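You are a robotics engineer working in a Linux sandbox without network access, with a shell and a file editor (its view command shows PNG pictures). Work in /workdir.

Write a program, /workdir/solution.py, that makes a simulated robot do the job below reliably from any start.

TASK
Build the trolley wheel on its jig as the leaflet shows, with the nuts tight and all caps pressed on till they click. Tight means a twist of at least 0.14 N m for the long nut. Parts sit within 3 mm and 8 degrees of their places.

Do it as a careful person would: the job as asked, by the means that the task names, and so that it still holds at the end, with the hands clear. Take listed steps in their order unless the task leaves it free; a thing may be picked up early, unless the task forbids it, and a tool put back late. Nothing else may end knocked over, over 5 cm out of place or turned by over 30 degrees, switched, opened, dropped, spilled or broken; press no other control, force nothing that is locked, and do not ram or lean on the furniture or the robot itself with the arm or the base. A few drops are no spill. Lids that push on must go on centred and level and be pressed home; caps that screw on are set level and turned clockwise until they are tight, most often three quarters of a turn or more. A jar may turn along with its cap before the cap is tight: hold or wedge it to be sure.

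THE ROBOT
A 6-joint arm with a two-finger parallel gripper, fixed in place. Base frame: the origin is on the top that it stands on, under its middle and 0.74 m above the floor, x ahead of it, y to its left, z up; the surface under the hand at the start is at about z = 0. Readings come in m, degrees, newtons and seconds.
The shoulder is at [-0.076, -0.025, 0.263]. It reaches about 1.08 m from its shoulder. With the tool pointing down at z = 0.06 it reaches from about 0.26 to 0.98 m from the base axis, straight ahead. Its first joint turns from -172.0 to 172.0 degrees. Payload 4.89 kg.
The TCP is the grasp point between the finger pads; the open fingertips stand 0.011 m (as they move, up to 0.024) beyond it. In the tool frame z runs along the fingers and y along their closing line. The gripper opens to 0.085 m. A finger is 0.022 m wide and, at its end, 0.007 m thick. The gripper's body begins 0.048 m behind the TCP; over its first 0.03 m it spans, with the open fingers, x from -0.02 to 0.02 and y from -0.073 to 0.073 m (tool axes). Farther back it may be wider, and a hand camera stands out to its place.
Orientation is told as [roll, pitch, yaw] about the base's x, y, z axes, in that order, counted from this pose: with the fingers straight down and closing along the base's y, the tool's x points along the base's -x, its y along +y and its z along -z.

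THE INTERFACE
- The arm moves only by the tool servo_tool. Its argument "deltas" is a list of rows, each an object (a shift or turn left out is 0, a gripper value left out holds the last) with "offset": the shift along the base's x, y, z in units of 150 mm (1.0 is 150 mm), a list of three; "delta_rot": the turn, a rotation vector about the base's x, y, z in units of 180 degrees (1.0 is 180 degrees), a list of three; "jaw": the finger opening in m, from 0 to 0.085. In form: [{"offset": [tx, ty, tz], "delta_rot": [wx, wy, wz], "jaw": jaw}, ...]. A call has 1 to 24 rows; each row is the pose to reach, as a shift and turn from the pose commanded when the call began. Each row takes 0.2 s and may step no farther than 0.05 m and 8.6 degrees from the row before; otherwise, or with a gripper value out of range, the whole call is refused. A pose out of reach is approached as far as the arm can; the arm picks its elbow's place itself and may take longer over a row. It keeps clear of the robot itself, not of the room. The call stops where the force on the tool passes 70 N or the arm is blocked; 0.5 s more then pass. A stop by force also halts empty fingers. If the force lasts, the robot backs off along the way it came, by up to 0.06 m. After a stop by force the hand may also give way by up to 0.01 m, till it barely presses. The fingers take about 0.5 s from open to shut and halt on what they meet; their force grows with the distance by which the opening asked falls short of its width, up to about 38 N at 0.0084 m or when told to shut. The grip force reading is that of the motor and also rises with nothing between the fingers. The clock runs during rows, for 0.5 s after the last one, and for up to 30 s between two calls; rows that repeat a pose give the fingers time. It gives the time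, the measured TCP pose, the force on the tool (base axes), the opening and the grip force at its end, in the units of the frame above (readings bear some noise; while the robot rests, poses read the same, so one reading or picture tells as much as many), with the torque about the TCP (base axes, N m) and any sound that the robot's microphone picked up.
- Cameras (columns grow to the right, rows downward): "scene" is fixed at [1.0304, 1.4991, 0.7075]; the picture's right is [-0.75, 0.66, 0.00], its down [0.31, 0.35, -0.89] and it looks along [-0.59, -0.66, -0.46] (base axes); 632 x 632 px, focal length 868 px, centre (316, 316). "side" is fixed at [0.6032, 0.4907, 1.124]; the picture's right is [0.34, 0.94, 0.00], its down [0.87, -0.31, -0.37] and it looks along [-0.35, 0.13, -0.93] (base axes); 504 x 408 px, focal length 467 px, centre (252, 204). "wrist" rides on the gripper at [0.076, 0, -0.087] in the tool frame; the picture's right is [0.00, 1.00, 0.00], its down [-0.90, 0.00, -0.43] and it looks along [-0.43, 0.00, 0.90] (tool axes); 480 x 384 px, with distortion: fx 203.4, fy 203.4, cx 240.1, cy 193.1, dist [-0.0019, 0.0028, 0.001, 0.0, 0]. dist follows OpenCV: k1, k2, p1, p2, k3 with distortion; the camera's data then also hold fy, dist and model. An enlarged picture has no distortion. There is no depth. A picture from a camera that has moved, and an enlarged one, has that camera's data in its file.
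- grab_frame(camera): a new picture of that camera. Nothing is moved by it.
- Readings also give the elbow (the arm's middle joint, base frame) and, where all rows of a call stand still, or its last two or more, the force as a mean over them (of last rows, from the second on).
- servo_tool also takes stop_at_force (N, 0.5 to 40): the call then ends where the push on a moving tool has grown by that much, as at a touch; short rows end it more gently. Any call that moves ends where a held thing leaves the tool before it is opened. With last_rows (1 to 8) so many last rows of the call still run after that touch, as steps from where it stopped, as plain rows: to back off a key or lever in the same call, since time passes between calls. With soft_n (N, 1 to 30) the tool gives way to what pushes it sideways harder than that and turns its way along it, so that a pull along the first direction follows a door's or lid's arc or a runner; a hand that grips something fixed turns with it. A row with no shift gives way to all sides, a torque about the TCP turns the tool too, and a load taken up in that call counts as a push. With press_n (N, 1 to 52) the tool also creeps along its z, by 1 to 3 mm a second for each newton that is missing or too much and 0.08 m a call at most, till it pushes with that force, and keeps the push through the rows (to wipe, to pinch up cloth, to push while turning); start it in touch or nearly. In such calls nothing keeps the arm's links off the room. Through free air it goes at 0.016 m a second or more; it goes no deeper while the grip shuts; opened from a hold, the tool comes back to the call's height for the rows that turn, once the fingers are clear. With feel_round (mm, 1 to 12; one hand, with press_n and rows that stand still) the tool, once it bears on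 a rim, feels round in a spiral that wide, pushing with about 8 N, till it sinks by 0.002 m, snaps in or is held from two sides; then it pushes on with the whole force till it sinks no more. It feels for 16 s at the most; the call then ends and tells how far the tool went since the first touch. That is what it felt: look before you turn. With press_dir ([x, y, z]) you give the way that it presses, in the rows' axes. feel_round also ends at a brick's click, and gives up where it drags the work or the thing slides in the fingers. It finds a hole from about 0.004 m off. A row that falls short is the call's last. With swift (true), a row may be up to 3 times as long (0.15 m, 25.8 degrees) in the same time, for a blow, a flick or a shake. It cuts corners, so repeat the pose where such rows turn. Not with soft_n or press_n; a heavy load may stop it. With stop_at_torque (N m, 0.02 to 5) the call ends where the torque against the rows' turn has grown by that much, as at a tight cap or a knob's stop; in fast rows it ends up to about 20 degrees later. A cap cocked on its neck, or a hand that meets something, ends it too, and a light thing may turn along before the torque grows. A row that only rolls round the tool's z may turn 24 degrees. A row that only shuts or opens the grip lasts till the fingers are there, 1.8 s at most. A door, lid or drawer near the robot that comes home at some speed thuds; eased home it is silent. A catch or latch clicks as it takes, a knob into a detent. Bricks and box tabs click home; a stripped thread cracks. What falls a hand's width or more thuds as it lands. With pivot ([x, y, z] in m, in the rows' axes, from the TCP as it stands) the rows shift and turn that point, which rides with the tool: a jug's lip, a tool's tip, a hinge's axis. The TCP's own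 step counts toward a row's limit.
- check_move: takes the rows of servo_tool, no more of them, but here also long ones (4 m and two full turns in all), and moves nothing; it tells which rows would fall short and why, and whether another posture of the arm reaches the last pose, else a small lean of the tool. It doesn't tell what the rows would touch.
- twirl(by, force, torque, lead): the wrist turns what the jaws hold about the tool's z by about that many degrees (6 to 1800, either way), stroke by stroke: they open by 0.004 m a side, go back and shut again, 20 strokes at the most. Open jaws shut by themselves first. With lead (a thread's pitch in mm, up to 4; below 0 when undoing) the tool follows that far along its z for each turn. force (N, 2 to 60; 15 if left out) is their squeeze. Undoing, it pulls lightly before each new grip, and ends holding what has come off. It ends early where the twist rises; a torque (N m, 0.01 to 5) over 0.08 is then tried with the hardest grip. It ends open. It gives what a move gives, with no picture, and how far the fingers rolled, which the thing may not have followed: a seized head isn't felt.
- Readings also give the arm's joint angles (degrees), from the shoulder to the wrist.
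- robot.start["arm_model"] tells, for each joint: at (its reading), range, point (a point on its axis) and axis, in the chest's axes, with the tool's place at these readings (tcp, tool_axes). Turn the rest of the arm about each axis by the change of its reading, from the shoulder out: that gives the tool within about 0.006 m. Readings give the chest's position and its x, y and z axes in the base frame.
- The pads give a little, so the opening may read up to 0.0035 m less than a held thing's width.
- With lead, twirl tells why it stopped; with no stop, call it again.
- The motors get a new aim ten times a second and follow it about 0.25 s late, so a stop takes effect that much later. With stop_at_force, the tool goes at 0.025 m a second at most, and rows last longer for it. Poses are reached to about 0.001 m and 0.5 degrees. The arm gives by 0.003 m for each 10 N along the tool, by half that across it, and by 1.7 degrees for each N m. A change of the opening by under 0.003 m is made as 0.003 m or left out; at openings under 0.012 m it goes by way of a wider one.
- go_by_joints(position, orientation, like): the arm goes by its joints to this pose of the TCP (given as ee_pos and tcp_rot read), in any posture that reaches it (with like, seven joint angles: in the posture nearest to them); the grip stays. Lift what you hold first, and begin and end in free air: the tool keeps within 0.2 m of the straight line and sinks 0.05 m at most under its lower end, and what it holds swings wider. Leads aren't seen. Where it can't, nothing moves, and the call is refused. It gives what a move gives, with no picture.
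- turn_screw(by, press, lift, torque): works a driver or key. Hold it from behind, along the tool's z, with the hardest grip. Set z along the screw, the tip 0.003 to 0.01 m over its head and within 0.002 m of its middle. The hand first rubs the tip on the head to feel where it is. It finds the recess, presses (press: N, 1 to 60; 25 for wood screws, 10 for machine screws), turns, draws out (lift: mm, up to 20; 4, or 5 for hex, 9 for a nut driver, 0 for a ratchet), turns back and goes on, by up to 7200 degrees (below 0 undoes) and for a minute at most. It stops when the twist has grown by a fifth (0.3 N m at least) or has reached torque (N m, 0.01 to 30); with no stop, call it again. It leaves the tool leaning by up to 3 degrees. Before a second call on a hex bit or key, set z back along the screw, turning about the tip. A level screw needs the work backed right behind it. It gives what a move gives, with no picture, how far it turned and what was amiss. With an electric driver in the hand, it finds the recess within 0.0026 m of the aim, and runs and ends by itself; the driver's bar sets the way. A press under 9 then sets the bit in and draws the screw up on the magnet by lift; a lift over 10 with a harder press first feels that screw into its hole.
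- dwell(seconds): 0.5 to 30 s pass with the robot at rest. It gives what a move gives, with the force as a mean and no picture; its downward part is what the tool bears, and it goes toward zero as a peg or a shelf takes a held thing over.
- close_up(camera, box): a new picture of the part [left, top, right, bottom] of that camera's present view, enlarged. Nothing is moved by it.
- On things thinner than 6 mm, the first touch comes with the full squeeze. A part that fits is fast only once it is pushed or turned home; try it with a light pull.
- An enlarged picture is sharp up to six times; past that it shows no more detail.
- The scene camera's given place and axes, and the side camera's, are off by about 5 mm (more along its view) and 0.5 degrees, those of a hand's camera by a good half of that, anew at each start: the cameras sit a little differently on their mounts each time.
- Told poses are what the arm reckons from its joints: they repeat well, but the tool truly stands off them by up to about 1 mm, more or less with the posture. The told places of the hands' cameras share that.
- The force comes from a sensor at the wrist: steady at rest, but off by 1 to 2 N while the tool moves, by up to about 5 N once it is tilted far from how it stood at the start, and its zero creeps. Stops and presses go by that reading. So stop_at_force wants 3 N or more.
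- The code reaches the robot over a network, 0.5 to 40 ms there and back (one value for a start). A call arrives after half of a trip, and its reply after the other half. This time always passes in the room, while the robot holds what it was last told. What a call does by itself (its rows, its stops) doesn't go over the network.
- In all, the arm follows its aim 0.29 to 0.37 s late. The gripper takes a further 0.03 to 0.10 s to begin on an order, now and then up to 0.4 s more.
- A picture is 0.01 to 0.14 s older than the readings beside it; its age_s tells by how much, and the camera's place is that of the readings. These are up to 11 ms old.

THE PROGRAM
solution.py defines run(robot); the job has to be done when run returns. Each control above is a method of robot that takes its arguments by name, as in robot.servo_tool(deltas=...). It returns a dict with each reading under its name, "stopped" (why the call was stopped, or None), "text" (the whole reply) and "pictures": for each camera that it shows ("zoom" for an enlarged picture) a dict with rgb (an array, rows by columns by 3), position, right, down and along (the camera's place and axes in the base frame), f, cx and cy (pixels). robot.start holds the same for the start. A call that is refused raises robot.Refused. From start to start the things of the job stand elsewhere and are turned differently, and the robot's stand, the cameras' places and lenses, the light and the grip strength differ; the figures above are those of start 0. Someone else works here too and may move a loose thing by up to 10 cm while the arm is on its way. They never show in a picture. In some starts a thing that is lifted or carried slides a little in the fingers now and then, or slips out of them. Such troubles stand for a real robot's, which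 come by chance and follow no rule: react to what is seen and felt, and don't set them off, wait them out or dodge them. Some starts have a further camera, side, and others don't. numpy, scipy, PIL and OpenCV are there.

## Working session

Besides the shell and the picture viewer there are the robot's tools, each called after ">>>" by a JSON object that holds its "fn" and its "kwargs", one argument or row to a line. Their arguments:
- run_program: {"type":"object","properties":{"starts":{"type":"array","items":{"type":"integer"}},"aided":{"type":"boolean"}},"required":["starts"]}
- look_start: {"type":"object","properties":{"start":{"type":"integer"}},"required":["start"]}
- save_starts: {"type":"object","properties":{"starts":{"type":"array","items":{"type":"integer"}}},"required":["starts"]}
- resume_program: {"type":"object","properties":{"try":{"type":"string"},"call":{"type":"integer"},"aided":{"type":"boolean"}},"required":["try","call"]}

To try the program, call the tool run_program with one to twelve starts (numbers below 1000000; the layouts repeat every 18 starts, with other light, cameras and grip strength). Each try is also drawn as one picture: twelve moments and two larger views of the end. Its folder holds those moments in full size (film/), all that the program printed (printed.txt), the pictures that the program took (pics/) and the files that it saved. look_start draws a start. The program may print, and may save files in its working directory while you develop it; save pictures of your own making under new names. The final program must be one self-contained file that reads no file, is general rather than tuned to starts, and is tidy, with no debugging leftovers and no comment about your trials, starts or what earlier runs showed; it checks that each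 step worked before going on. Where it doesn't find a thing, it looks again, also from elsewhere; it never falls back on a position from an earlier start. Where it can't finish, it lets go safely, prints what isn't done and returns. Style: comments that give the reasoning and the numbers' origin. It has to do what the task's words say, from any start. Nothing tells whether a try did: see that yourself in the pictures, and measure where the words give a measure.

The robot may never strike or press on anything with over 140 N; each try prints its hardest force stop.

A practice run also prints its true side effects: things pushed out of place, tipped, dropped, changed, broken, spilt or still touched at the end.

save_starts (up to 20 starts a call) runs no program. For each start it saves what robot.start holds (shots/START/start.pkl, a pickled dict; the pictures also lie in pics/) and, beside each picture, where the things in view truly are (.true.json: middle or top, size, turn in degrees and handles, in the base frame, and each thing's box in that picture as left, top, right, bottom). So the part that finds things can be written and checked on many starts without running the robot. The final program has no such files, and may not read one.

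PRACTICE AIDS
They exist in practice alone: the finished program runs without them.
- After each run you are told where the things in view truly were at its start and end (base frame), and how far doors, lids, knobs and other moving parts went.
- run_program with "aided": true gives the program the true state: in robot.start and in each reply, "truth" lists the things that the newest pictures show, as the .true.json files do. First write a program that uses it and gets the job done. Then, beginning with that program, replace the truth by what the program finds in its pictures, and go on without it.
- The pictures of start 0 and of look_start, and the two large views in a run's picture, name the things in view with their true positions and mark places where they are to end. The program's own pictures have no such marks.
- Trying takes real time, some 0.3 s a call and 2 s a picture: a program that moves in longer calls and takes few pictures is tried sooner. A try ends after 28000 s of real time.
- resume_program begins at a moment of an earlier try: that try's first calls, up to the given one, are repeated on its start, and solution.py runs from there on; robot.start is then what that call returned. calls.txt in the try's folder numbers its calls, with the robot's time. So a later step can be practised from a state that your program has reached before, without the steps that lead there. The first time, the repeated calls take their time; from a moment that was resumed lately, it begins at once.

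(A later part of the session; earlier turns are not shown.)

```bash
cd /workdir && cat src/40_arm.py src/45_jig.py
```

```text
# ---------------------------------------------------------------- the arm

class Trouble(Exception):
    """A step didn't work."""


class Arm:
    """Straight moves, the grip and the hand camera, in terms of poses."""
    OPEN = 0.085
    STIFFNESS = 2500  # N/m along the fingers, as measured by pressing on the hub

    def __init__(self, robot):
        self.robot = robot
        self.axis = np.array(robot.start["arm_model"]["point"][0][:2]) + robot.start["chest position"][:2]
        self.mount = np.zeros(6)  # how the camera truly sits, against its told place
        self.held = None  # the part in the fingers, with its pose in the tool frame
        self.heard = ""
        self._read(robot.start)
        self.aim = self.pose  # the pose that the robot was last told to hold
        self.lens = self.frame("wrist")
        self.camera = inverse(self.pose) @ self.lens.told

    def _read(self, reply):
        attitude = turn(Rotation.from_euler("xyz", reply["tcp_rot"], degrees=True).as_rotvec())
        self.pose = shift(*reply["ee_pos"]) @ attitude @ TOOL_DOWN
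        self.opening = reply["grip_width"]
        self.force = np.array(reply.get("mean force", reply["wrist_force"]), float)
        self.twist = reply["moment"][2]
        self.heard += str(reply.get("heard", ""))
        return reply

    def call(self, control, **arguments):
        try:
            return self._read(getattr(self.robot, control)(**arguments))
        except self.robot.Refused as refusal:
            raise Trouble(f"the robot refused {control}: {refusal}") from refusal

    @property
    def tips(self):
        """The point midway between the fingertips."""
        return apply(self.pose, [0, 0, fingertip_reach(self.opening)])

    def arm_bearing(self, point):
        """The first joint's angle with the tool upright over this point: by the arm's model the
        wrist stands 0.1335 m to the side of the arm's plane."""
        arm = point[:2] - self.axis
        return bearing_of(arm) - np.arcsin(min(1, 0.1335 / np.linalg.norm(arm))) / DEG

    def wrist_roll(self, pose):
        """The tool's yaw against the arm's plane; the last joint allows 170 degrees each way."""
        return wrap(yaw_of(pose) - self.arm_bearing(pose[:3, 3]))

    def between(self, start, end, shares):
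        """Poses on the straight way from start to end, rolling the way round that the wrist can."""
        roll = self.wrist_roll(end) - self.wrist_roll(start)
        roll += wrap(self.arm_bearing(end[:3, 3]) - self.arm_bearing(start[:3, 3]))
        rest = np.r_[end[:3, 3] - start[:3, 3], rotvec_of(spin(-roll) @ end @ inverse(start))]
        return [nudged(nudged(start, rest * share), np.r_[0, 0, 0, Z * roll * DEG * share]) for share in shares]

    def path(self, corners, stride):
        """Rows from the aim through the corners; a row may step 0.05 m and 8.6 degrees at most."""
        poses = []
        for start, end in zip([self.aim, *corners], corners):
            first, second = self.between(start, end, [0, 0.01])
            step = np.abs(step_between(first, second)) * 100
            count = int(max(np.linalg.norm(step[:3]) / stride, np.linalg.norm(step[3:]) / (7.5 * DEG))) + 1
            poses += self.between(start, end, np.arange(1, count + 1) / count)
        return poses

    def rows(self, poses, jaw=None):
        grip = {} if jaw is None else {"jaw": float(np.clip(jaw, 0, self.OPEN))}
        rows, last = [], np.zeros(3)
        for pose in poses:
            offset, rotvec = np.split(step_between(self.aim, pose), 2)
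            if np.linalg.norm(rotvec - last) > np.pi:  # past half a turn, go on the same way round
                rotvec *= 1 - 2 * np.pi / np.linalg.norm(rotvec)
            rows.append({"offset": (offset / 0.15).tolist(), "delta_rot": (rotvec / np.pi).tolist(), **grip})
            last = rotvec
        return rows

    def reaches(self, corners):
        """Whether the arm could follow the straight ways through these poses."""
        poses = [pose for start, end in zip([self.aim, *corners], corners)
                 for pose in self.between(start, end, [0.34, 0.67, 1])]
        try:
            return "would fall short" not in self.robot.check_move(deltas=self.rows(poses))
        except self.robot.Refused:
            return False

    def error(self, target):
        return np.linalg.norm(target[:3, 3] - self.pose[:3, 3])

    def move(self, corners, jaw=None, stride=0.04, **options):
        """Run through the poses. Gives why the robot stopped early, or None."""
        poses = self.path(corners, stride)
        while poses:
            piece, poses = poses[:24], poses[24:]
            stopped = self.call("servo_tool", deltas=self.rows(piece, jaw), **options)["stopped"]
            if not stopped and self.error(piece[-1]) < 0.008:
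                self.aim = piece[-1]
                continue
            self.aim = self.pose
            if "left the tool" not in (stopped or ""):
                return stopped or "out of reach"
            if self.held:
                raise Trouble(f"the {self.held.shape.name} slipped out of the fingers")
            # Empty fingers that come off something they pressed on are taken for a loss, too.
            reached = int(np.argmin([self.error(pose) for pose in piece]))
            poses = self.path(piece[reached:] + poses, stride)
        return None

    def go(self, corners, jaw=None, stride=0.04, exact=False):
        """A move through free air that has to arrive; an exact one is trimmed to 0.35 mm."""
        target = corners[-1]
        for _ in range(5):
            stopped = self.move(corners, jaw, stride)
            if stopped:
                raise Trouble(f"the arm didn't get to {np.round(target[:3, 3], 3)}: {stopped}")
            # Part of what is left over is lasting sag, so the aim is drawn toward the reading.
            self.aim = nudged(self.aim, 0.6 * step_between(self.aim, self.pose))
            if self.error(target) < (0.00035 if exact else 0.002):
                return
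            # The joints stick for steps under about 1 mm: step aside and come back instead.
            aside = shift(*apply(spin(self.arm_bearing(target[:3, 3])), [-0.002, 0.002, 0.002])) @ target
            corners = [aside, aside, target]

    def feel(self, target, stride=0.005):
        """Move until a light touch (the moving sensor is off by 2 N). Gives how far short that came."""
        self.move([target], stride=stride, stop_at_force=4)
        return self.error(target)

    def push(self, lowest, most):
        """Press straight down, 15 N more at a step, until the fingertips are down to the lowest
        level, something snaps or the force is at its most. Gives the level that they got to."""
        zero, self.heard = self.force[2], ""
        for _ in range(20):
            force = self.force[2] - zero
            if self.tips[2] < lowest or force > most - 2 or "snap" in self.heard:
                break
            deeper = shift(z=-min(15, most - force) / self.STIFFNESS) @ self.aim
            stopped = self.call("servo_tool", deltas=self.rows([deeper] * 3))["stopped"]
            self.aim = self.pose if stopped else deeper
            if stopped and (self.held or "left the tool" not in stopped):
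                break
        return self.tips[2]

    def grip(self, opening):
        self.call("servo_tool", deltas=self.rows([self.aim], opening))
        return self.opening

    def squeeze(self, width):
        """The full force comes 8.4 mm under a thing's width. Asking for no less keeps the fingers
        from snapping shut, and shoving the work aside, if they slip."""
        return self.grip(width - 0.0095)

    def frame(self, camera):
        picture = self.robot.grab_frame(camera=camera)["pictures"][camera]
        return View(picture, self.pose, self.opening, self.mount * (camera == "wrist"))

    def look(self, point, radius):
        """A close-up from the hand that holds a ball of this radius about the point."""
        lens, (height, width) = self.lens, self.lens.rgb.shape[:2]
        local = apply(inverse(self.pose @ self.camera @ nudged(np.eye(4), self.mount)), point)
        depth = max(local[2], 0.01)
        # Past six times, an enlarged picture shows no more detail.
        half = np.clip(lens.f * radius * np.linalg.norm(local) / depth ** 2, height / 12, height / 2)
        half = np.array([half * width / height, half])
        middle = np.clip(lens.centre + lens.f * local[:2] / depth, half, [width, height] - half)
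        reply = self.robot.close_up(camera="wrist", box=np.r_[middle - half, middle + half].tolist())
        return View(reply["pictures"]["zoom"], self.pose, self.opening, self.mount)


# ---------------------------------------------------------------- the jig, and the camera's true seat

def tints(rgb):
    """Brightness, and green against red and blue against green, all as logarithms."""
    red, green, blue = np.moveaxis(np.log(rgb.astype(np.float32) + 12), -1, 0)
    return np.stack([(red + green + blue) / 3, green - red, blue - green], -1)


def ramp(value, zero, one):
    return np.clip((value - zero) / (one - zero), 0, 1).astype(np.float32)


def level_grid(frame, xs, ys, z):
    return apply(frame, np.stack([*np.meshgrid(xs, ys), np.full((len(ys), len(xs)), z)], -1))


def peaks(score, least, apart_by):
    """The flat indices of a map's summits, the highest first."""
    tops = np.flatnonzero((score >= cv2.dilate(score, np.ones((apart_by, apart_by), np.uint8))) & (score > least))
    return tops[np.argsort(-score.flat[tops])]


def spot_jig(view):
    """Where a picture shows the jig's ring of yellow blocks, if it does."""
    cell = 3 * MM
    line = np.arange(-0.9, 0.9, cell)
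    grid = level_grid(np.eye(4), line, line, 0.05)
    _, green, blue = np.moveaxis(tints(view.rgb), -1, 0)
    yellow = view.sample(ramp(blue, -0.55, -0.85) * (green > -0.5), grid)
    radius = np.hypot(*np.mgrid[-30:31, -30:31]) * cell / MM
    ring, rest = (radius > 32) & (radius < 54), (radius < 20) | ((radius > 70) & (radius < 90))
    score = cv2.filter2D(yellow, -1, ring / ring.sum() - rest / rest.sum())
    score[np.abs(np.hypot(grid[..., 0], grid[..., 1]) - 0.55) > 0.3] = 0  # where the arm can work
    # The blocks fill 0.6 of the ring; signs and small parts reach half of that.
    return [shift(*grid.reshape(-1, 3)[k, :2]) for k in peaks(score, 0.35, 31)[:2]]


def find_jig(arm):
    """Spot the jig from any camera, then confirm it from straight above."""
    high = 0.38  # clears the leaflet, the tallest thing on the bench

    def views():
        yield from (arm.frame(camera) for camera in ("scene", "side") if camera in arm.robot.start["pictures"])
        for roll in (0, 90, 160, -90):
            place = [*arm.aim[:2, 3], high]
            arm.go([tool_pose(place, arm.arm_bearing(np.array(place)) + roll)])
            yield arm.look(apply(arm.pose, [0, 0, high]), 1)

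    arm.go([shift(z=max(high - arm.pose[2, 3], 0)) @ arm.aim], jaw=arm.OPEN)
    for view in views():
        for rough in spot_jig(view):
            place = rough[:3, 3]
            yaw = arm.arm_bearing(place) - 45
            arm.go([tool_pose(place + Z * high, yaw)])
            for better in spot_jig(arm.look(place, 0.2))[:1]:
                arm.go([tool_pose(better[:3, 3] + Z * 0.26, yaw)])
                close = arm.look(better[:3, 3] + Z * 0.05, 0.09)
                pose, match = best_fit(close, JIG, [better @ spin(angle) for angle in range(0, 90, 5)], 0.02,
                                       ways(np.eye(3) * 0.01, [Z * 0.1]))
                if match > 0.5:
                    return shift(z=-pose[2, 3]) @ pose
                arm.go([tool_pose(better[:3, 3] + Z * high, yaw)])
    raise Trouble("the jig wasn't found")


def calibrate(arm, jig):
    """Look at the jig from eight poses and solve for the camera's seat together with the jig's place.

    The told seat is some millimetres off, and the fits leave about one. Gives the jig's pose.
    """
    views, seen, foot = [], [], jig[:3, 3]
    for roll, height, ahead in ((-45, 0.24, 0.06), (-45, 0.15, 0), (-135, 0.15, 0.05), (-135, 0.24, 0),
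                                (135, 0.24, 0), (135, 0.15, 0.05), (45, 0.15, 0), (45, 0.24, 0.06)):
        yaw = arm.arm_bearing(foot) + roll
        arm.go([tool_pose(foot + apply(spin(yaw), [ahead, 0, height]), yaw)])
        view = arm.look(foot + Z * 0.06, 0.068)
        pose, match = best_fit(view, JIG, [jig], 0.016, ways(np.eye(3) * 0.01, [Z * 0.03]))
        if match > 0.5:
            views.append(view)
            seen.append(pose)
    if len(views) < 6:
        raise Trouble("the jig didn't show well enough to calibrate the hand camera")

    def place(unknowns):
        for view in views:
            view.remount(unknowns[:6])
        return nudged(jig, np.r_[unknowns[6:8], 0, 0, 0, unknowns[8]])

    def misses(unknowns, marks):
        pose = place(unknowns)
        return np.concatenate([((view.project(apply(pose, points)) - pixels) * normals).sum(1)
                               * sure * view.pixel_size(foot) / MM
                               for view, (points, pixels, normals, sure) in zip(views, marks)])

    unknowns = np.zeros(9)
    for _ in range(3):
        marks = []
        for view, pose in zip(views, seen):
            points, pixels, normals = view.visible_edges(JIG, pose)
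            gap, sure = view.nearest_edges(pixels, normals, 2)
            marks.append((points, pixels + gap[:, None] * normals, normals, sure))
        unknowns = least_squares(misses, unknowns, args=(marks,), loss="soft_l1", f_scale=0.15, x_scale=1e-3).x
        solved = place(unknowns)
        seen = [refine(view, JIG, solved, ways([X * 0.01, Y * 0.01], [Z * 0.03]))[0] for view in views]
    if max(apart(pose, solved) for pose in seen) > 0.0015:
        raise Trouble("the views of the jig don't agree")
    arm.mount = unknowns[:6]
    return solved
```

```bash
cd /workdir && cat src/50_bench.py
```

```text
# ---------------------------------------------------------------- the hand among the things

class Thing:
    def __init__(self, shape, pose):
        self.shape, self.pose = shape, pose

    def __iter__(self):
        return iter((self.shape, self.pose))

    @property
    def middle(self):
        return apply(self.pose, self.shape.middle)

    @property
    def skin(self):
        return apply(self.pose, self.shape.skin)

    @property
    def lying(self):
        return tilt_of(self.pose) > 45


def hand_boxes(opening, width):
    """The room that the hand takes while it shuts from an opening to a width.

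    Each row is a box in the tool frame that runs back without end: x from and to, |y| from and
    to, and the z of its front. They are the pads, their backs, linkage, body, camera and wrist.
    """
    inner, outer, tips = width / 2, opening / 2, fingertip_reach(width)
    return np.array([(-0.011, 0.011, inner, outer + 0.007, tips), (-0.011, 0.011, inner, outer + 0.014, tips - 0.005),
                     (-0.014, 0.014, inner, outer + 0.032, tips - 0.038), (-0.02, 0.02, -0.073, 0.073, -0.048),
                     (-0.045, 0.045, -0.073, 0.073, -0.078), (0.045, 0.1, -0.025, 0.025, -0.068),
                     (-0.06, 0.06, -0.06, 0.06, -0.15)])


def hand_points(opening, width):
    return np.array([(x, side * y, front - back) for x0, x1, y0, y1, front in hand_boxes(opening, width)
                     for x, y, side, back in product(np.linspace(x0, x1, 4), np.linspace(y0, y1, 5), (1, -1), (0, 0.05))])


def clearance(points, tool, opening, width):
    """The gap between the hand and the points that stand higher than its lowest corner."""
    lowest = apply(tool, hand_points(opening, width))[:, 2].min()
    if lowest < 0.2 * MM:
        return -1.0
    x, y, z = apply(inverse(tool), points[points[:, 2] > lowest - 0.7 * MM]).T
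    return min(np.max([x0 - x, x - x1, y0 - np.abs(y), np.abs(y) - y1, z - front], 0).min(initial=1)
               for x0, x1, y0, y1, front in hand_boxes(opening, width))


# A way to place the hand. Its cost counts like millimetres of missing clearance.
Option = namedtuple("Option", "cost tool opening width part", defaults=(Arm.OPEN, Arm.OPEN, None))


class Room:
    """What stands where, and how the hand gets about among it."""

    def __init__(self, arm, jig):
        self.arm, self.jig = arm, jig
        self.fixed, self.built, self.loose = [Thing(JIG, jig), Thing(STAND, np.eye(4))], [], []

    @property
    def tyre_room(self):
        return Thing(TYRE, raised(self.jig, 0.041))

    def near(self, point, distance, without=None):
        return [thing for thing in self.fixed + self.built + self.loose if thing is not without
                and np.linalg.norm((thing.middle - point)[:2]) < distance + thing.shape.size]

    def filled(self, points, without=None):
        """Which points lie in the bench or in a thing."""
        return np.any([points[..., 2] < 0] + [shape.contains(apply(inverse(pose), points))
                       for shape, pose in self.near(np.zeros(3), 2, without) if shape is not LEAFLET], 0)

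    def at_ease(self, point):
        """The nearest place where the upright hand has room in height: 0.38 to 0.85 m from the axis."""
        out = point[:2] - self.arm.axis
        return np.r_[self.arm.axis + out * np.clip(np.linalg.norm(out), 0.38, 0.85) / np.linalg.norm(out), point[2]]

    def ranked(self, options, without=None, also=(), least=0.7 * MM):
        """The options that touch nothing, the best first; 8 mm of clearance are enough."""
        if not options:
            return
        around = options[0].tool[:3, 3]
        points = np.vstack([thing.skin for thing in (*self.near(around, 0.5, without), *also)])
        points = points[points[:, 2] > 0.3 * (np.linalg.norm((points - around)[:, :2], axis=1) - 0.28)]
        queue = []
        for k, option in enumerate(options):
            roll = self.arm.wrist_roll(option.tool)
            if abs(roll) < 162:
                cost = option.cost + abs(roll - self.arm.wrist_roll(self.arm.aim)) / 180 + max(abs(roll) - 130, 0) / 30
                heapq.heappush(queue, (cost, False, k))
        while queue:
            cost, checked, k = heapq.heappop(queue)
            if checked:
                yield options[k]
            elif (gap := clearance(points, *options[k][1:4])) > least:
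                heapq.heappush(queue, (cost + max(8 - gap / MM, 0) ** 2 / 4, True, k))

    def choose(self, options, without=None):
        """The best option that the arm can reach from above, or None."""
        for option, _ in zip(self.ranked(options, without), range(25)):
            if self.arm.reaches([raised(option.tool, 0.03), option.tool]):
                return option
        return None

    def travel(self, target, jaw=None, exact=False):
        """Up, across and down, no higher than the things on the way need: what slips out of the
        fingers then has only a short way to fall."""
        arm, cell, margin = self.arm, 5 * MM, 15 * MM

        def cells(points):
            return tuple(np.clip(points[:, :2] / cell + 250, 0, 499).astype(int).T)

        points = np.vstack([thing.skin for thing in self.near(target[:3, 3], 2)])
        relief = np.full((500, 500), 0.005, np.float32)
        np.maximum.at(relief, cells(points), points[:, 2])
        relief = cv2.dilate(relief, cv2.getStructuringElement(cv2.MORPH_ELLIPSE, (9, 9)))
        probes = hand_points(max(arm.opening, jaw or 0), min(arm.opening, jaw or 1))
        if arm.held:
            probes = np.vstack([probes, arm.held.skin[::7]])
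        step = step_between(arm.aim, target)
        swing = abs(arm.wrist_roll(target) - arm.wrist_roll(arm.aim)) * DEG + np.linalg.norm(step[3:5])
        count = int((np.linalg.norm(step[:2]) + 0.15 * swing) / 0.02) + 3
        poses = arm.between(arm.aim, target, np.linspace(0, 1, count))
        levels = np.array([pose[2, 3] + max((relief[cells(at)] + margin - at[:, 2]).max(), 0)
                           for pose in poses for at in [apply(pose, probes)]])
        # One rise and one fall, each a step wider than needed, since the arm cuts corners.
        levels = np.minimum(np.maximum.accumulate(levels), np.maximum.accumulate(levels[::-1])[::-1])
        levels = np.max([levels, np.r_[levels[1:], 0], np.r_[0, levels[:-1]]], 0)
        corners = [raised(pose, level - pose[2, 3]) for pose, level in zip(poses, levels)]
        arm.go([corners[0], *corners, corners[-1], target], jaw, exact=exact)

    def views_of(self, thing, count=2, slack=0.008):
        """Close-ups of a thing from places well apart, which together give its depth."""
        arm, middle, size = self.arm, thing.middle, thing.shape.size
        marks = apply(thing.pose, np.c_[circle_of(thing.shape.radius, 6), np.full(6, thing.shape.height)])
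        options = []
        for yaw, ahead, aside in product(range(0, 360, 30), (0, 0.05), (0, -0.06, 0.06)):
            place = self.at_ease(middle + apply(spin(yaw), [ahead, aside, 0]))
            tool = tool_pose([*place[:2], max(middle[2] + 0.07, 0.13) + 1.2 * size], yaw)
            lens = tool @ arm.camera
            right, down, depth = apply(inverse(lens), middle)
            rays = marks[:, None] + (lens[:3, 3] - marks[:, None]) * np.linspace(0.02, 0.6, 40)[:, None]
            # Lower in the picture than this, the fingers get in the way.
            if abs(right) + size < 0.95 * depth and -0.8 * depth + size < down < 0.18 * depth:
                hidden = self.filled(rays, thing).any(1).mean()
                options.append(Option(20 * hidden + 15 * apart(lens, shift(*middle)) + 5 * apart(tool, arm.aim), tool))
        views = []
        for _ in range(count):
            option = self.choose([option for option in options
                                  if all(apart(option.tool @ arm.camera, view.pose) > 0.095 for view in views)])
            if option is None:
                raise Trouble(f"there is no way to look at the {thing.shape.name}")
            self.travel(option.tool, arm.OPEN)
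            views.append(arm.look(middle, size + slack))
        return views


# ---------------------------------------------------------------- finding the parts

# Each shape's colour, and the radii in mm between which it shows that colour from above.
LOOKS = {RACK: ("dark", 0, 65), HUB: ("bright", 22, 52), DOME: ("red", 25, 70), DISH: ("red", 25, 70),
         TYRE: ("dark", 72, 105), HUB_CAP: ("dark", 0, 21), BEARING: ("red", 8.4, 11.6), WASHER: ("bright", 5, 10),
         SPACER: ("gold", 0, 8), NUT: ("gold", 0, 8), STUD_CAP: ("gold", 0, 8)}
# What comes to rest on its side, with its axis that high.
ROLLING = {NUT: 8.5 * MM, SPACER: SPACER.radius, STUD_CAP: STUD_CAP.radius}
# How far each shape may be tilted before it looks the same again, or at all.
TILTS = {NUT: 90, SPACER: 90, BEARING: 90, WASHER: 60, STUD_CAP: 135, HUB_CAP: 90, HUB: 30, DOME: 30, DISH: 30, TYRE: 30}


def resting_poses(shape, foot):
    """The ways in which a shape can stand, and lie, with its middle over this point."""
    step = 10 if shape is NUT else 5
    families = [[shift(*foot) @ spin(yaw) for yaw in range(0, shape.symmetry or 1, step)]]
    if shape in ROLLING:
        families.append([shift(*foot + Z * ROLLING[shape]) @ spin(yaw) @ turn(X * 90 * DEG) @ shift(*-shape.middle)
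                         for yaw in range(0, 360 if shape is STUD_CAP else 180, 15)])
    return families


class Bench(Room):
    """Keeps track of the parts. Its frame has x along the bench, away from the robot."""

    def __init__(self, arm):
        super().__init__(arm, calibrate(arm, find_jig(arm)))
        outward = bearing_of(self.jig[:2, 3] - arm.axis)
        self.frame = shift(*self.jig[:3, 3]) @ spin(outward + wrap(yaw_of(self.jig) + 45 - outward, 90))
        view = arm.look(self.jig[:3, 3], 0.16)
        colours = tints(view.rgb).reshape(-1, 3)
        self.wood = np.median(colours[colours[:, 2] < np.median(colours[:, 2]) + 0.05], 0)
        self.front = yaw_of(self.frame) - 90
        self.survey([RACK])
        if not self.loose:
            raise Trouble("the washer rack wasn't found")
        rack = self.loose.pop()
        if apply(inverse(rack.pose), self.jig[:3, 3])[0] > 0:  # its posts are on the jig's side
            rack.pose = rack.pose @ spin(180)
        # The rack lies toward the bench's front; the leaflet stands at the back, 0.19 m off or more.
        self.front = yaw_of(self.frame) + 90 * np.sign(apply(inverse(self.frame), rack.middle)[1])
        self.fixed += [rack, Thing(LEAFLET, shift(*self.jig[:3, 3]) @ spin(self.front + 90) @ shift(y=0.19))]

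    def tinged(self, view, colour):
        """How much each pixel has of a colour. Against the wood, the tints are about (0.4, 0.2, 0.3)
        for steel, (-0.8, 0.2, 0.3) for rubber, (0, -0.7, 0.2) for red and (0, 0, -0.7) for brass."""
        light, green, blue = np.moveaxis(tints(view.rgb) - self.wood, -1, 0)
        if colour == "gold":
            return ramp(blue, -0.15, -0.4)
        if colour == "red":
            return ramp(green, -0.15, -0.4)
        grey = ramp(blue, 0.06, 0.16) * ramp(green, -0.15, 0)
        return grey * (ramp(light, -0.3, 0) if colour == "bright" else ramp(light, -0.1, -0.9))

    def spots(self, view, look, least):
        """Points at the bench's level behind the patches of a picture that have this look."""
        colour, inner, outer = look
        cell = max(1, outer / 20)
        line = np.arange(-400, 400, cell) * MM
        grid = level_grid(shift(*view.eye[:2]), line, line, 0.015)
        half = int((1.25 * outer + 10) / cell)
        radius = np.hypot(*np.mgrid[-half:half + 1, -half:half + 1]) * cell
        face, around = (radius >= inner) & (radius <= outer), (radius > 1.15 * outer + 5) & (radius < half * cell)
        patches = view.sample(self.tinged(view, colour), grid)
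        if not self.built:  # the jig's yellow blocks
            patches[np.linalg.norm((view.on_level(view.project(grid), 0.05) - self.jig[:3, 3])[..., :2], axis=-1) < 0.058] = 0
        score = cv2.filter2D(patches, -1, face / face.sum() - around / around.sum())
        forward = (grid - self.jig[:3, 3]) @ spin(self.front)[:3, 0]
        score[(forward < -0.2) | (forward > 0.26) | ~view.shows(grid, 8)] = 0  # the leaflet and the floor
        return grid.reshape(-1, 3)[peaks(score, least, int(outer / cell) * 2 + 1)[:16]]

    def feet(self, eye, spot, shape, supports):
        """Where a shape that is seen in line with this spot may rest: on the bench, or on the first
        thing that this line or one just beside it meets."""
        face = Z * 0.7 * shape.height

        def on_line(level):
            return spot + (eye - spot) * (level + face[2] - spot[2]) / (eye[2] - spot[2]) - face

        levels = [0.0]
        line = np.array([on_line(level) for level in np.arange(0.12, 0, -0.5 * MM)])
        for offset in ((0, 0), *circle_of(8 * MM, 4)) if shape.radius < 0.03 and supports else ():
            hits = np.any([other.contains(apply(inverse(pose), line + [*offset, 0])) for other, pose in supports], 0)
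            level = line[hits.argmax(), 2] + 0.5 * MM if hits.any() else 0.0
            if all(abs(level - known) > 3 * MM for known in levels):
                levels.append(level)
        if shape is WASHER and any(abs(level - 0.008) < MM for level in levels):
            levels.append(0.017)  # on one of the rack's posts
        return [on_line(level) for level in levels]

    def screens(self, point, without=None):
        """The things that may hide or bear something at this point."""
        return [thing for thing in self.near(point, 0.06, without) if thing.shape not in (LEAFLET, STAND)]

    def resting_fit(self, view, shapes, spot, span, others):
        """The pose, match and shape that best explain a spot as something that rests flat."""
        return max(((*best_fit(view, shape, guesses, span, LEVEL_WAYS, others), shape) for shape in shapes
                    for foot in self.feet(view.eye, spot, shape, others) for guesses in resting_poses(shape, foot)),
                   key=lambda fit: fit[1])

    def inspect(self, thing, shapes):
        """What is at this thing's place, measured from close by; None if it is none of the shapes."""
        span = 0.012
        views = self.views_of(thing, slack=span)
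        others, eye = self.screens(thing.middle, thing), views[0].eye
        face = thing.middle + Z * 0.2 * thing.shape.height
        spot = eye + (face - eye) * (0.015 - eye[2]) / (face[2] - eye[2])
        flat, match, shape = self.resting_fit(views[0], shapes, spot, span, others)
        second, again = best_fit(views[1], shape, [flat], 0.003, LEVEL_WAYS, others)
        pose, match = nudged(flat, step_between(flat, second) / 2), (match + again) / 2 * (apart(flat, second) < 0.0025)
        if match < 0.8:
            for other in shapes:
                askew, first = askew_fit(views[0], other, thing.middle, span, others, TILTS[other])
                askew, again = triangulate(views, other, askew, others)
                # Its freedom alone gains a little, even for something that does rest flat.
                if (first + again) / 2 > match + 0.1 and (match < 0.5 or other is not shape
                                                          or np.abs(askew - flat)[2].max() > 0.06):
                    pose, match, shape = askew, (first + again) / 2, other
        trace("inspect", views, shape, pose, match, others)
        return Thing(shape, pose) if match > 0.55 else None

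    def known(self, point, eye, colour):
        """Whether a known thing of this colour stands in line with the point."""
        sight = (point - eye) / np.linalg.norm(point - eye)
        return any(np.linalg.norm(np.cross(thing.middle - eye, sight)) < 0.9 * thing.shape.size
                   for thing in self.loose + self.built if LOOKS[thing.shape][0] == colour)

    def add(self, found):
        if found and not any(np.linalg.norm(found.middle - thing.middle) < min(found.shape.radius, thing.shape.radius)
                             for thing in self.loose + self.built if LOOKS[thing.shape] == LOOKS[found.shape]):
            self.loose.append(found)

    def scan(self, view, wanted, least):
        """Add the wanted things that this picture leads to. Gives the spots that stay unexplained."""
        doubts = []
        for look in sorted({LOOKS[shape] for shape in wanted}, key=lambda look: -look[2]):
            shapes = [shape for shape in LOOKS if LOOKS[shape] == look]
            size = shapes[0].size
            for spot in self.spots(view, look, least):
                if set(self.missing(wanted)) & set(shapes) and not self.known(spot, view.eye, look[0]):
                    span = 0.008 + 0.25 * size
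                    close, others = self.arm.look(spot, 1.2 * size + span), self.screens(spot)
                    pose, match, shape = self.resting_fit(close, shapes, spot, span, others)
                    trace("scan", [close], shape, pose, match, others)
                    # Wrong shapes match up to 0.65 where they are small and 0.35 where they are large.
                    if match > (0.72 if size < 0.02 else 0.55):
                        self.add(Thing(shape, pose))
                    else:
                        foot = max(self.feet(view.eye, spot, shape, others)[:2], key=lambda foot: foot[2])
                        doubts.append((match, Thing(shape, shift(*foot)), shapes, view.eye))
        return doubts

    def missing(self, wanted):
        left = list(wanted)
        for thing in self.loose:
            if thing.shape in left:
                left.remove(thing.shape)
        return left

    def survey(self, wanted):
        """Forget the loose things and find them anew, looking across the bench from either side;
        a second round looks from other places and follows fainter leads."""
        self.loose = []
        for least, stops in ((0.35, ((0.1, 1), (0.3, 1), (-0.1, 1), (-0.1, -1), (0.1, -1), (0.3, -1))),
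                             (0.12, ((0.2, -1), (0, -1), (0, 1), (0.2, 1), (0.4, 1)))):
            doubts, visited = [], []
            for along, side in stops:
                if self.missing(wanted):
                    place = self.at_ease(apply(self.frame, [along, -0.04 * side, 0.24]))
                    tool = tool_pose(place, yaw_of(self.frame) + 90 * side)
                    self.travel(tool, self.arm.OPEN)
                    doubts += self.scan(self.arm.look(apply(tool, [0.02, 0, 0.24]), 0.22), wanted, least)
            for _, thing, shapes, eye in sorted(doubts, key=lambda doubt: -doubt[0]):
                if (set(self.missing(wanted)) & set(shapes) and RACK not in shapes and len(visited) < 8
                        and not self.known(thing.middle, eye, LOOKS[thing.shape][0])
                        and all(apart(thing.pose, pose) > 0.012 for pose in visited)):
                    visited.append(thing.pose)
                    self.add(self.inspect(thing, shapes))

    def pin_down(self, thing):
        found = self.inspect(thing, [thing.shape])
        if found is None:
            raise Trouble(f"the {thing.shape.name} isn't where it was")
        thing.pose = found.pose
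        # Where a small part lies, the leaflet doesn't stand.
        for leaflet in self.fixed[3:] if thing.shape.size < 0.03 else ():
            overlap = apply(inverse(leaflet.pose), thing.skin)[:, 1].max() + 0.006
            leaflet.pose = leaflet.pose @ shift(y=max(overlap, 0))

    def bare_spot(self, thing):
        """A place for a part, with room round it even once the tyre is on, and well in from the edge."""
        frame = shift(*self.jig[:3, 3]) @ spin(self.front)
        spots = level_grid(frame, np.arange(-0.15, 0.151, 0.01), np.arange(-0.5, 0.5, 0.01), 0).reshape(-1, 3)
        points = np.vstack([other.skin[::3, :2] for other in self.near(spots[0], 2) if other.shape is not STAND])
        room = cKDTree(points).query(spots[:, :2])[0] - thing.shape.size
        if thing.shape.size < 0.03:
            room = np.minimum(room, np.linalg.norm(spots - self.jig[:3, 3], axis=1) - 0.18)
        awkward = np.array([np.linalg.norm(self.at_ease(spot) - spot) for spot in spots]) - thing.shape.radius
        forward = apply(inverse(frame), spots)[:, 0]
        cost = 0.04 * np.linalg.norm(spots - thing.middle, axis=1) + 0.15 * np.maximum(forward - 0.05, 0)
        return spots[np.argmax(np.minimum(room, 0.05) - cost - np.maximum(awkward, 0))]
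```

```bash
cd /workdir && cat src/60_hands.py
```

```text
# ---------------------------------------------------------------- taking and setting down

# How an upright part is held, in mm: the width between the pads, how far off its axis that is, the
# fingertips' heights over its foot, how much wider the fingers come down, and the yaws that suit.
Hold = namedtuple("Hold", "width offset levels spread yaws")
ANY_YAW = range(0, 360, 15)
HOLDS = {
    HUB: Hold(40, 0, (22,), 16, range(45, 360, 90)),  # by the boss, between the studs
    BEARING: Hold(28, 0, (3,), 12, ANY_YAW),
    SPACER: Hold(19, 0, (8,), 12, ANY_YAW),
    DOME: Hold(49.8, 42.1, (10,), 10, ANY_YAW),  # from the middle hole to the wall
    TYRE: Hold(42.5, 88.8, (17,), 24, ANY_YAW),  # by its wall, so that it stays round
    DISH: Hold(57.8, 46.1, (0.4,), 10, ANY_YAW),  # from the hole to the flange; by its wall it swings
    WASHER: Hold(22, 0, (-1.5, 0.4), 10, ANY_YAW),  # on a post, or lying flat
    NUT: Hold(17, 0, (15,), 12, range(0, 360, 60)),
    STUD_CAP: Hold(17, 0, (4.5,), 12, ANY_YAW),
    HUB_CAP: Hold(47.4, 0, (8, 14), 12, ANY_YAW),
}
STANDING_LEAN = 30  # a lying part is taken at this lean and is upright at -60; more and the camera hits the bench


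def tips_at(point, yaw, lean, opening):
    return tool_pose(point, yaw, lean) @ shift(z=-fingertip_reach(opening))


def grasps(thing, leans=(0,)):
    """The ways to take a thing as it is. Leaning, off-middle and narrow ones are for tight places."""
    shape, hold, options = thing.shape, HOLDS[thing.shape], []
    small = shape.size < 0.03
    spreads = {hold.spread * MM: 0, hold.spread * MM / 2: 3}
    if thing.lying:
        axis = thing.pose[:3, 2]
        for yaw, lean, along, depth, spread in product((0, 90, 180, 270), leans, (0, -4, 4), (5, 3), spreads):
            width = shape.height if yaw % 180 else 2 * shape.radius
            if abs(axis[2]) < 0.2 or not yaw % 180:
                point = thing.middle + axis * along * MM * (not yaw % 180) - Z * (depth * MM - abs(lean) * MM / 10)
                options.append(Option(3 * (yaw % 180 > 0) + abs(lean) / 8 + abs(along) / 2 + 5 - depth + spreads[spread],
                                      tips_at(point, bearing_of(axis) + yaw, lean, width), width + spread, width, thing))
        return options
    width = hold.width * MM
    for yaw, side, level, spread, lean in product(hold.yaws, {hold.offset, -hold.offset}, hold.levels, spreads,
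                                                  leans if small and shape is not WASHER else (0,)):
        # A leaning pad's lower corner has to keep off the ground, so that corner takes the part.
        slide = np.sign(lean) * max(11 - (level - 1) / np.sin(abs(lean) * DEG), 0) if lean else 0
        tool = thing.pose @ spin(yaw) @ tips_at(np.array([0, side, level]) * MM, 0, lean, width) @ shift(x=-slide * MM)
        options.append(Option(2 * hold.levels.index(level) + abs(lean) / 6 + spreads[spread], tool, width + spread, width, thing))
    return options


def standing_grasps(thing):
    """The ways to take a lying part so that a quarter turn of the hand stands it on its foot."""
    shape, options = thing.shape, []
    for flips, spread in product((0,) if shape in (STUD_CAP, HUB_CAP) else (0, 1), (12, 6)):
        part = Thing(shape, thing.pose @ shift(z=flips * shape.height) @ turn(X * np.pi * flips))
        # The leaning pads' corners stand 5.5 mm below and 9.5 mm beyond the middle of the tips.
        point = apply(part.pose, [0, 0, max(shape.height / 2, 10.7 * MM)]) - Z * min(shape.radius - 7.6 * MM, 5 * MM)
        point[2] = max(point[2], thing.middle[2] - ROLLING.get(shape, shape.radius) + 6.5 * MM)
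        width = 2 * shape.radius
        options.append(Option(3 * (spread < 12), tips_at(point, bearing_of(-part.pose[:3, 2]), STANDING_LEAN, width),
                              width + spread * MM, width, part))
    return options


def aligning(start, end):
    """The least turn that takes one direction to another."""
    normal = np.cross(start, end)
    return turn(normal * np.arctan2(np.linalg.norm(normal), start @ end) / (np.linalg.norm(normal) + 1e-12))


class Hands:
    def __init__(self, bench):
        self.bench, self.arm = bench, bench.arm
        self.width = 0.0  # the opening at which the fingers last shut on a part

    def pick(self, thing, option):
        """Take a loose thing as the option says and lift it a little."""
        arm, bench, shape = self.arm, self.bench, thing.shape
        lowest = apply(option.tool, hand_points(option.opening, option.width))[:, 2].min()
        above = max(thing.skin[:, 2].max(), 0.025) + 0.012 - lowest
        bench.travel(raised(option.tool, above), option.opening)
        view, others = arm.look(thing.middle, shape.size + 0.008), bench.screens(thing.middle, thing)
        pose, match = best_fit(view, shape, [option.part.pose], 0.005, LEVEL_WAYS, others)
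        trace("glance", [view], shape, pose, match, others)
        if match < 0.45:
            raise Trouble(f"the {shape.name} has moved")
        tool = pose @ inverse(option.part.pose) @ option.tool
        arm.go([raised(tool, above)], exact=True)
        if lowest - thing.skin[:, 2].min() < 0.8 * MM and shape in (DISH, WASHER) and lowest > thing.pose[2, 3]:
            # Only 3 mm can be gripped: feel for the ground, then allow for the tips' growth as they shut.
            growth = fingertip_reach(option.width) - fingertip_reach(option.opening)
            short = arm.feel(raised(tool, -growth - 0.002)) - 0.003
            arm.move([raised(arm.pose, growth + 0.3 * MM)] * 2)
        else:
            short = arm.feel(tool)
        note("   down", np.round(step_between(tool, arm.pose)[:3] * 1e3, 1), "cost", option.cost)
        if short > 0.002:
            raise Trouble(f"the fingers met something beside the {shape.name}")
        # The pads give by up to 3.5 mm, and a nut may roll from its corners onto its flats.
        if not -0.0065 < arm.squeeze(option.width) - option.width < 0.0035:
            raise Trouble(f"the fingers shut to {arm.opening:.4f} m, not on the {shape.name}")
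        bench.loose.remove(thing)
        arm.held = Thing(shape, inverse(arm.pose) @ pose)
        self.width = arm.opening
        self.lift()
        self.check_hold()

    def lift(self):
        """Lift the held part, first drawing it out from under the robot's plate or the wheel."""
        arm, bench, held = self.arm, self.bench, self.arm.held
        points, middle = apply(arm.pose, held.skin), apply(arm.pose, held.middle)
        height, way = 0.028, np.zeros(2)
        for roof in bench.fixed[:2] + bench.built:
            over = roof.skin[roof.skin[:, 2] > points[:, 2].max()]
            over = over[cKDTree(points[:, :2]).query(over[:, :2], distance_upper_bound=0.006)[0] < 0.006]
            if len(over) and roof.middle[2] > middle[2]:
                height = min(height, max(over[:, 2].min() - points[:, 2].max() - 0.005, 0.002))
                away = (middle - np.clip(middle, roof.skin.min(0), roof.skin.max(0)) if roof.shape is STAND
                        else middle - roof.middle)[:2]
                away /= np.linalg.norm(away)
                way = max(way, away * ((over[:, :2] @ away).max() - (points[:, :2] @ away).min() + 0.022), key=np.linalg.norm)
        arm.go([raised(arm.aim, height), shift(*way, height) @ arm.aim, shift(*way, 0.028) @ arm.aim], stride=0.012)

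    def check_hold(self):
        """See how the part sits in the fingers: it may have slid, or swung about the closing line."""
        arm, shape = self.arm, self.arm.held.shape
        if arm.opening < self.width - 0.005:
            raise Trouble(f"the {shape.name} slipped out of the fingers")
        expected = arm.pose @ arm.held.pose
        across, closing, along = arm.pose[:3, :3].T
        pivot = arm.tips - along * 0.005
        view = arm.look(apply(expected, shape.middle), shape.size + 0.008)
        rolls = range(-30, 30, 10) if shape is NUT else (0,)
        freedom = ways([across * 0.003, closing * 0.002, along * 0.002], np.eye(3) * 0.05)
        for swings, span in (((0,), 0.002), (range(-90, 91, 6), 0.006)):
            guesses = [shift(*pivot) @ turn(closing * swing * DEG) @ shift(*-pivot) @ expected @ spin(roll)
                       for swing in swings for roll in rolls]
            pose, match = best_fit(view, shape, guesses, span, freedom, slides=(across, closing))
            if match > 0.7:
                break
        trace("held", [view], shape, pose, match, guess=expected)
        note("   held d", np.round(arm.pose[:3, :3].T @ (apply(pose, shape.middle) - apply(expected, shape.middle)) * 1e3, 1),
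             "rot", np.round(arm.pose[:3, :3].T @ step_between(expected, pose)[3:] / DEG, 1), "w %.1f" % (arm.opening * 1e3))
        if match < 0.4:
            raise Trouble(f"the {shape.name} can't be made out in the fingers")
        arm.held.pose = inverse(arm.pose) @ pose

    def let_go(self, gap):
        self.arm.held = None
        self.arm.grip(self.arm.opening + gap)
        self.arm.go([raised(self.arm.aim, 0.035)], stride=0.012)

    def leaning_cost(self, tool):
        """A hand that leans far is best kept toward the bench's open front."""
        back = -tool[:3, 2]
        return 4 * (back[2] < 0.7) * (1 - back @ spin(self.bench.front)[:3, 0])

    def put_down(self, upright):
        """Set the held part on a bare spot, on its foot or on its side."""
        arm, bench, held = self.arm, self.bench, self.arm.held
        spot = bench.bare_spot(Thing(held.shape, arm.pose @ held.pose))

        def resting(tool):
            axis = (tool @ held.pose)[:3, 2]
            level = aligning(axis, Z if upright else axis * [1, 1, 0])
            # What lies far askew needn't be quite level; it settles as the fingers open.
            tool = (level if upright else turn(np.clip(rotvec_of(level), -0.3, 0.3))) @ tool
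            lowest = min(apply(tool, held.skin)[:, 2].min() - 0.3 * MM,
                         apply(tool, hand_points(self.width, self.width))[:, 2].min() - 0.5 * MM)
            return shift(*(spot - apply(tool, held.middle))[:2], -lowest) @ tool

        options = []
        for yaw in ANY_YAW:
            tool = resting(spin(yaw) @ arm.aim)
            part = Thing(held.shape, tool @ held.pose)
            # A lying part is turned so that the leaning hand will have room, even with the tyre on.
            stuck = part.lying and not any(bench.ranked(standing_grasps(part), also=[bench.tyre_room], least=0.005))
            options.append(Option(self.leaning_cost(tool) + 10 * stuck, tool, self.width + 0.008, self.width))
        option = bench.choose(options)
        if option is None:
            raise Trouble(f"there is no place to set the {held.shape.name} down")
        bench.travel(raised(option.tool, 0.03))
        try:
            self.check_hold()
        except Trouble:
            if arm.opening < self.width - 0.005:
                raise
        tool = resting(arm.aim)
        arm.go([raised(tool, 0.03)])
        arm.feel(raised(tool, -0.001))
        thing = Thing(held.shape, arm.pose @ held.pose)
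        self.let_go(0.008)
        bench.loose.append(thing)
        return thing

    def free(self):
        """After a trouble: set down what is still held, else just open, and come up."""
        arm = self.arm
        if arm.held and arm.opening > self.width - 0.005:
            arm.go([raised(arm.aim, 0.03)], stride=0.012)
            self.put_down(tilt_of(arm.pose @ arm.held.pose) < 45)
        else:
            self.let_go(0.005)

    def uncover(self, thing):
        """Move away what rests on a thing."""
        tree = cKDTree(thing.skin)
        for other in list(self.bench.loose):
            if (other is not thing and other.middle[2] > thing.middle[2] + 0.005 and other.shape.size < 0.03
                    and tree.query(other.skin[::5], distance_upper_bound=0.003)[0].min() < 0.003):
                self.bench.pin_down(other)
                self.set_aside(other)

    def set_aside(self, thing, neighbours=2):
        """Move a small part to a bare spot; if it is hemmed in, its nearest neighbour goes first."""
        self.uncover(thing)
        option = self.bench.choose(grasps(thing, (0, -30, 25, -50)), thing)
        if option:
            self.pick(thing, option)
            return self.put_down(not thing.lying)
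        self.move_neighbour(thing, neighbours)
        self.bench.pin_down(thing)
        return self.set_aside(thing, neighbours - 1)

    def move_neighbour(self, thing, neighbours=2):
        others = [other for other in self.bench.near(thing.middle, thing.shape.size + 0.03, thing)
                  if other in self.bench.loose and other.shape.size < 0.03]
        if not others or not neighbours:
            raise Trouble(f"the fingers can't get at the {thing.shape.name}")
        nearest = min(others, key=lambda other: np.linalg.norm(other.middle - thing.middle))
        self.bench.pin_down(nearest)
        self.set_aside(nearest, neighbours - 1)

    def draw_near(self, rim):
        """Slide a rim half that lies out of reach closer, with shut fingers hooked into it."""
        arm, bench, centre = self.arm, self.bench, rim.pose[:3, 3]
        outward, need = bearing_of(centre[:2] - arm.axis), np.linalg.norm(centre[:2] - arm.axis) - 0.905
        pulls = [apply(spin(outward + 180 + angle), X * need / np.cos(angle * DEG)) for angle in range(-45, 46, 15)]

        def room(pull, things):
            points = np.vstack([other.skin[:, :2] for other in things])
            return cKDTree(points).query(centre[:2] + np.linspace(0.2, 1.1, 10)[:, None] * pull[:2])[0].min() - rim.shape.radius

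        things = bench.near(centre, 1, rim)
        fixed = [other for other in things if other.shape.size > 0.03]
        pull = max(pulls, key=lambda pull: 3 * min(room(pull, fixed), 0.015) + min(room(pull, things), 0.015)
                   - 0.05 * np.linalg.norm(pull))
        for other in things:
            if other not in fixed and room(pull, [other]) < 0.003:
                bench.pin_down(other)
                self.set_aside(other)
        # The fingers go down 25 mm inside the dish's wall, or in the middle of the dome's hole.
        start, slack = (0.0375, 0.01) if rim.shape is DISH else (-0.002, 0.003)
        way = pull / np.linalg.norm(pull)
        option = bench.choose([Option(lean, tips_at(centre + way * start + Z * 0.011, outward, lean, 0), 0, 0)
                               for lean in (18, 24, 30)], rim)
        if option is None:
            raise Trouble(f"the {rim.shape.name} is out of reach")
        bench.travel(raised(option.tool, 0.03), 0)
        if arm.feel(option.tool) > 0.003:
            raise Trouble(f"the fingers didn't get into the {rim.shape.name}")
        arm.move([shift(*pull + way * slack) @ option.tool], stride=0.005, stop_at_force=10)
        rim.pose = shift(*(arm.pose[:2, 3] - option.tool[:2, 3] - way[:2] * slack)) @ rim.pose
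        arm.go([shift(*-way * 0.002) @ arm.aim, raised(arm.aim, 0.04)], stride=0.012)

    def fetch(self, shape):
        """Take a part so that it can be set on the wheel."""
        bench = self.bench
        parts = [thing for thing in bench.loose if thing.shape is shape]
        if not parts:
            raise Trouble(f"no {shape.name} is to be seen")
        thing = min(parts, key=lambda part: apart(part.pose, bench.jig))
        for _ in range(6):
            bench.pin_down(thing)
            self.uncover(thing)
            if shape in (DOME, DISH) and np.linalg.norm(thing.middle[:2] - self.arm.axis) > 0.93:
                self.draw_near(thing)
                continue
            options = grasps(thing) if not thing.lying else standing_grasps(thing) if abs(tilt_of(thing.pose) - 90) < 8 else []
            # Stretched out or folded up, the arm can hardly lift.
            option = bench.choose([option._replace(cost=option.cost + 100 * np.linalg.norm(
                bench.at_ease(option.tool[:3, 3]) - option.tool[:3, 3])) for option in options], thing)
            if option:
                self.pick(thing, option)
                if shape is NUT or not thing.lying:
                    return
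                thing = self.put_down(upright=True)
            elif shape.size < 0.03:
                thing = self.set_aside(thing)
            else:
                self.move_neighbour(thing)
        raise Trouble(f"the {shape.name} couldn't be taken")
```

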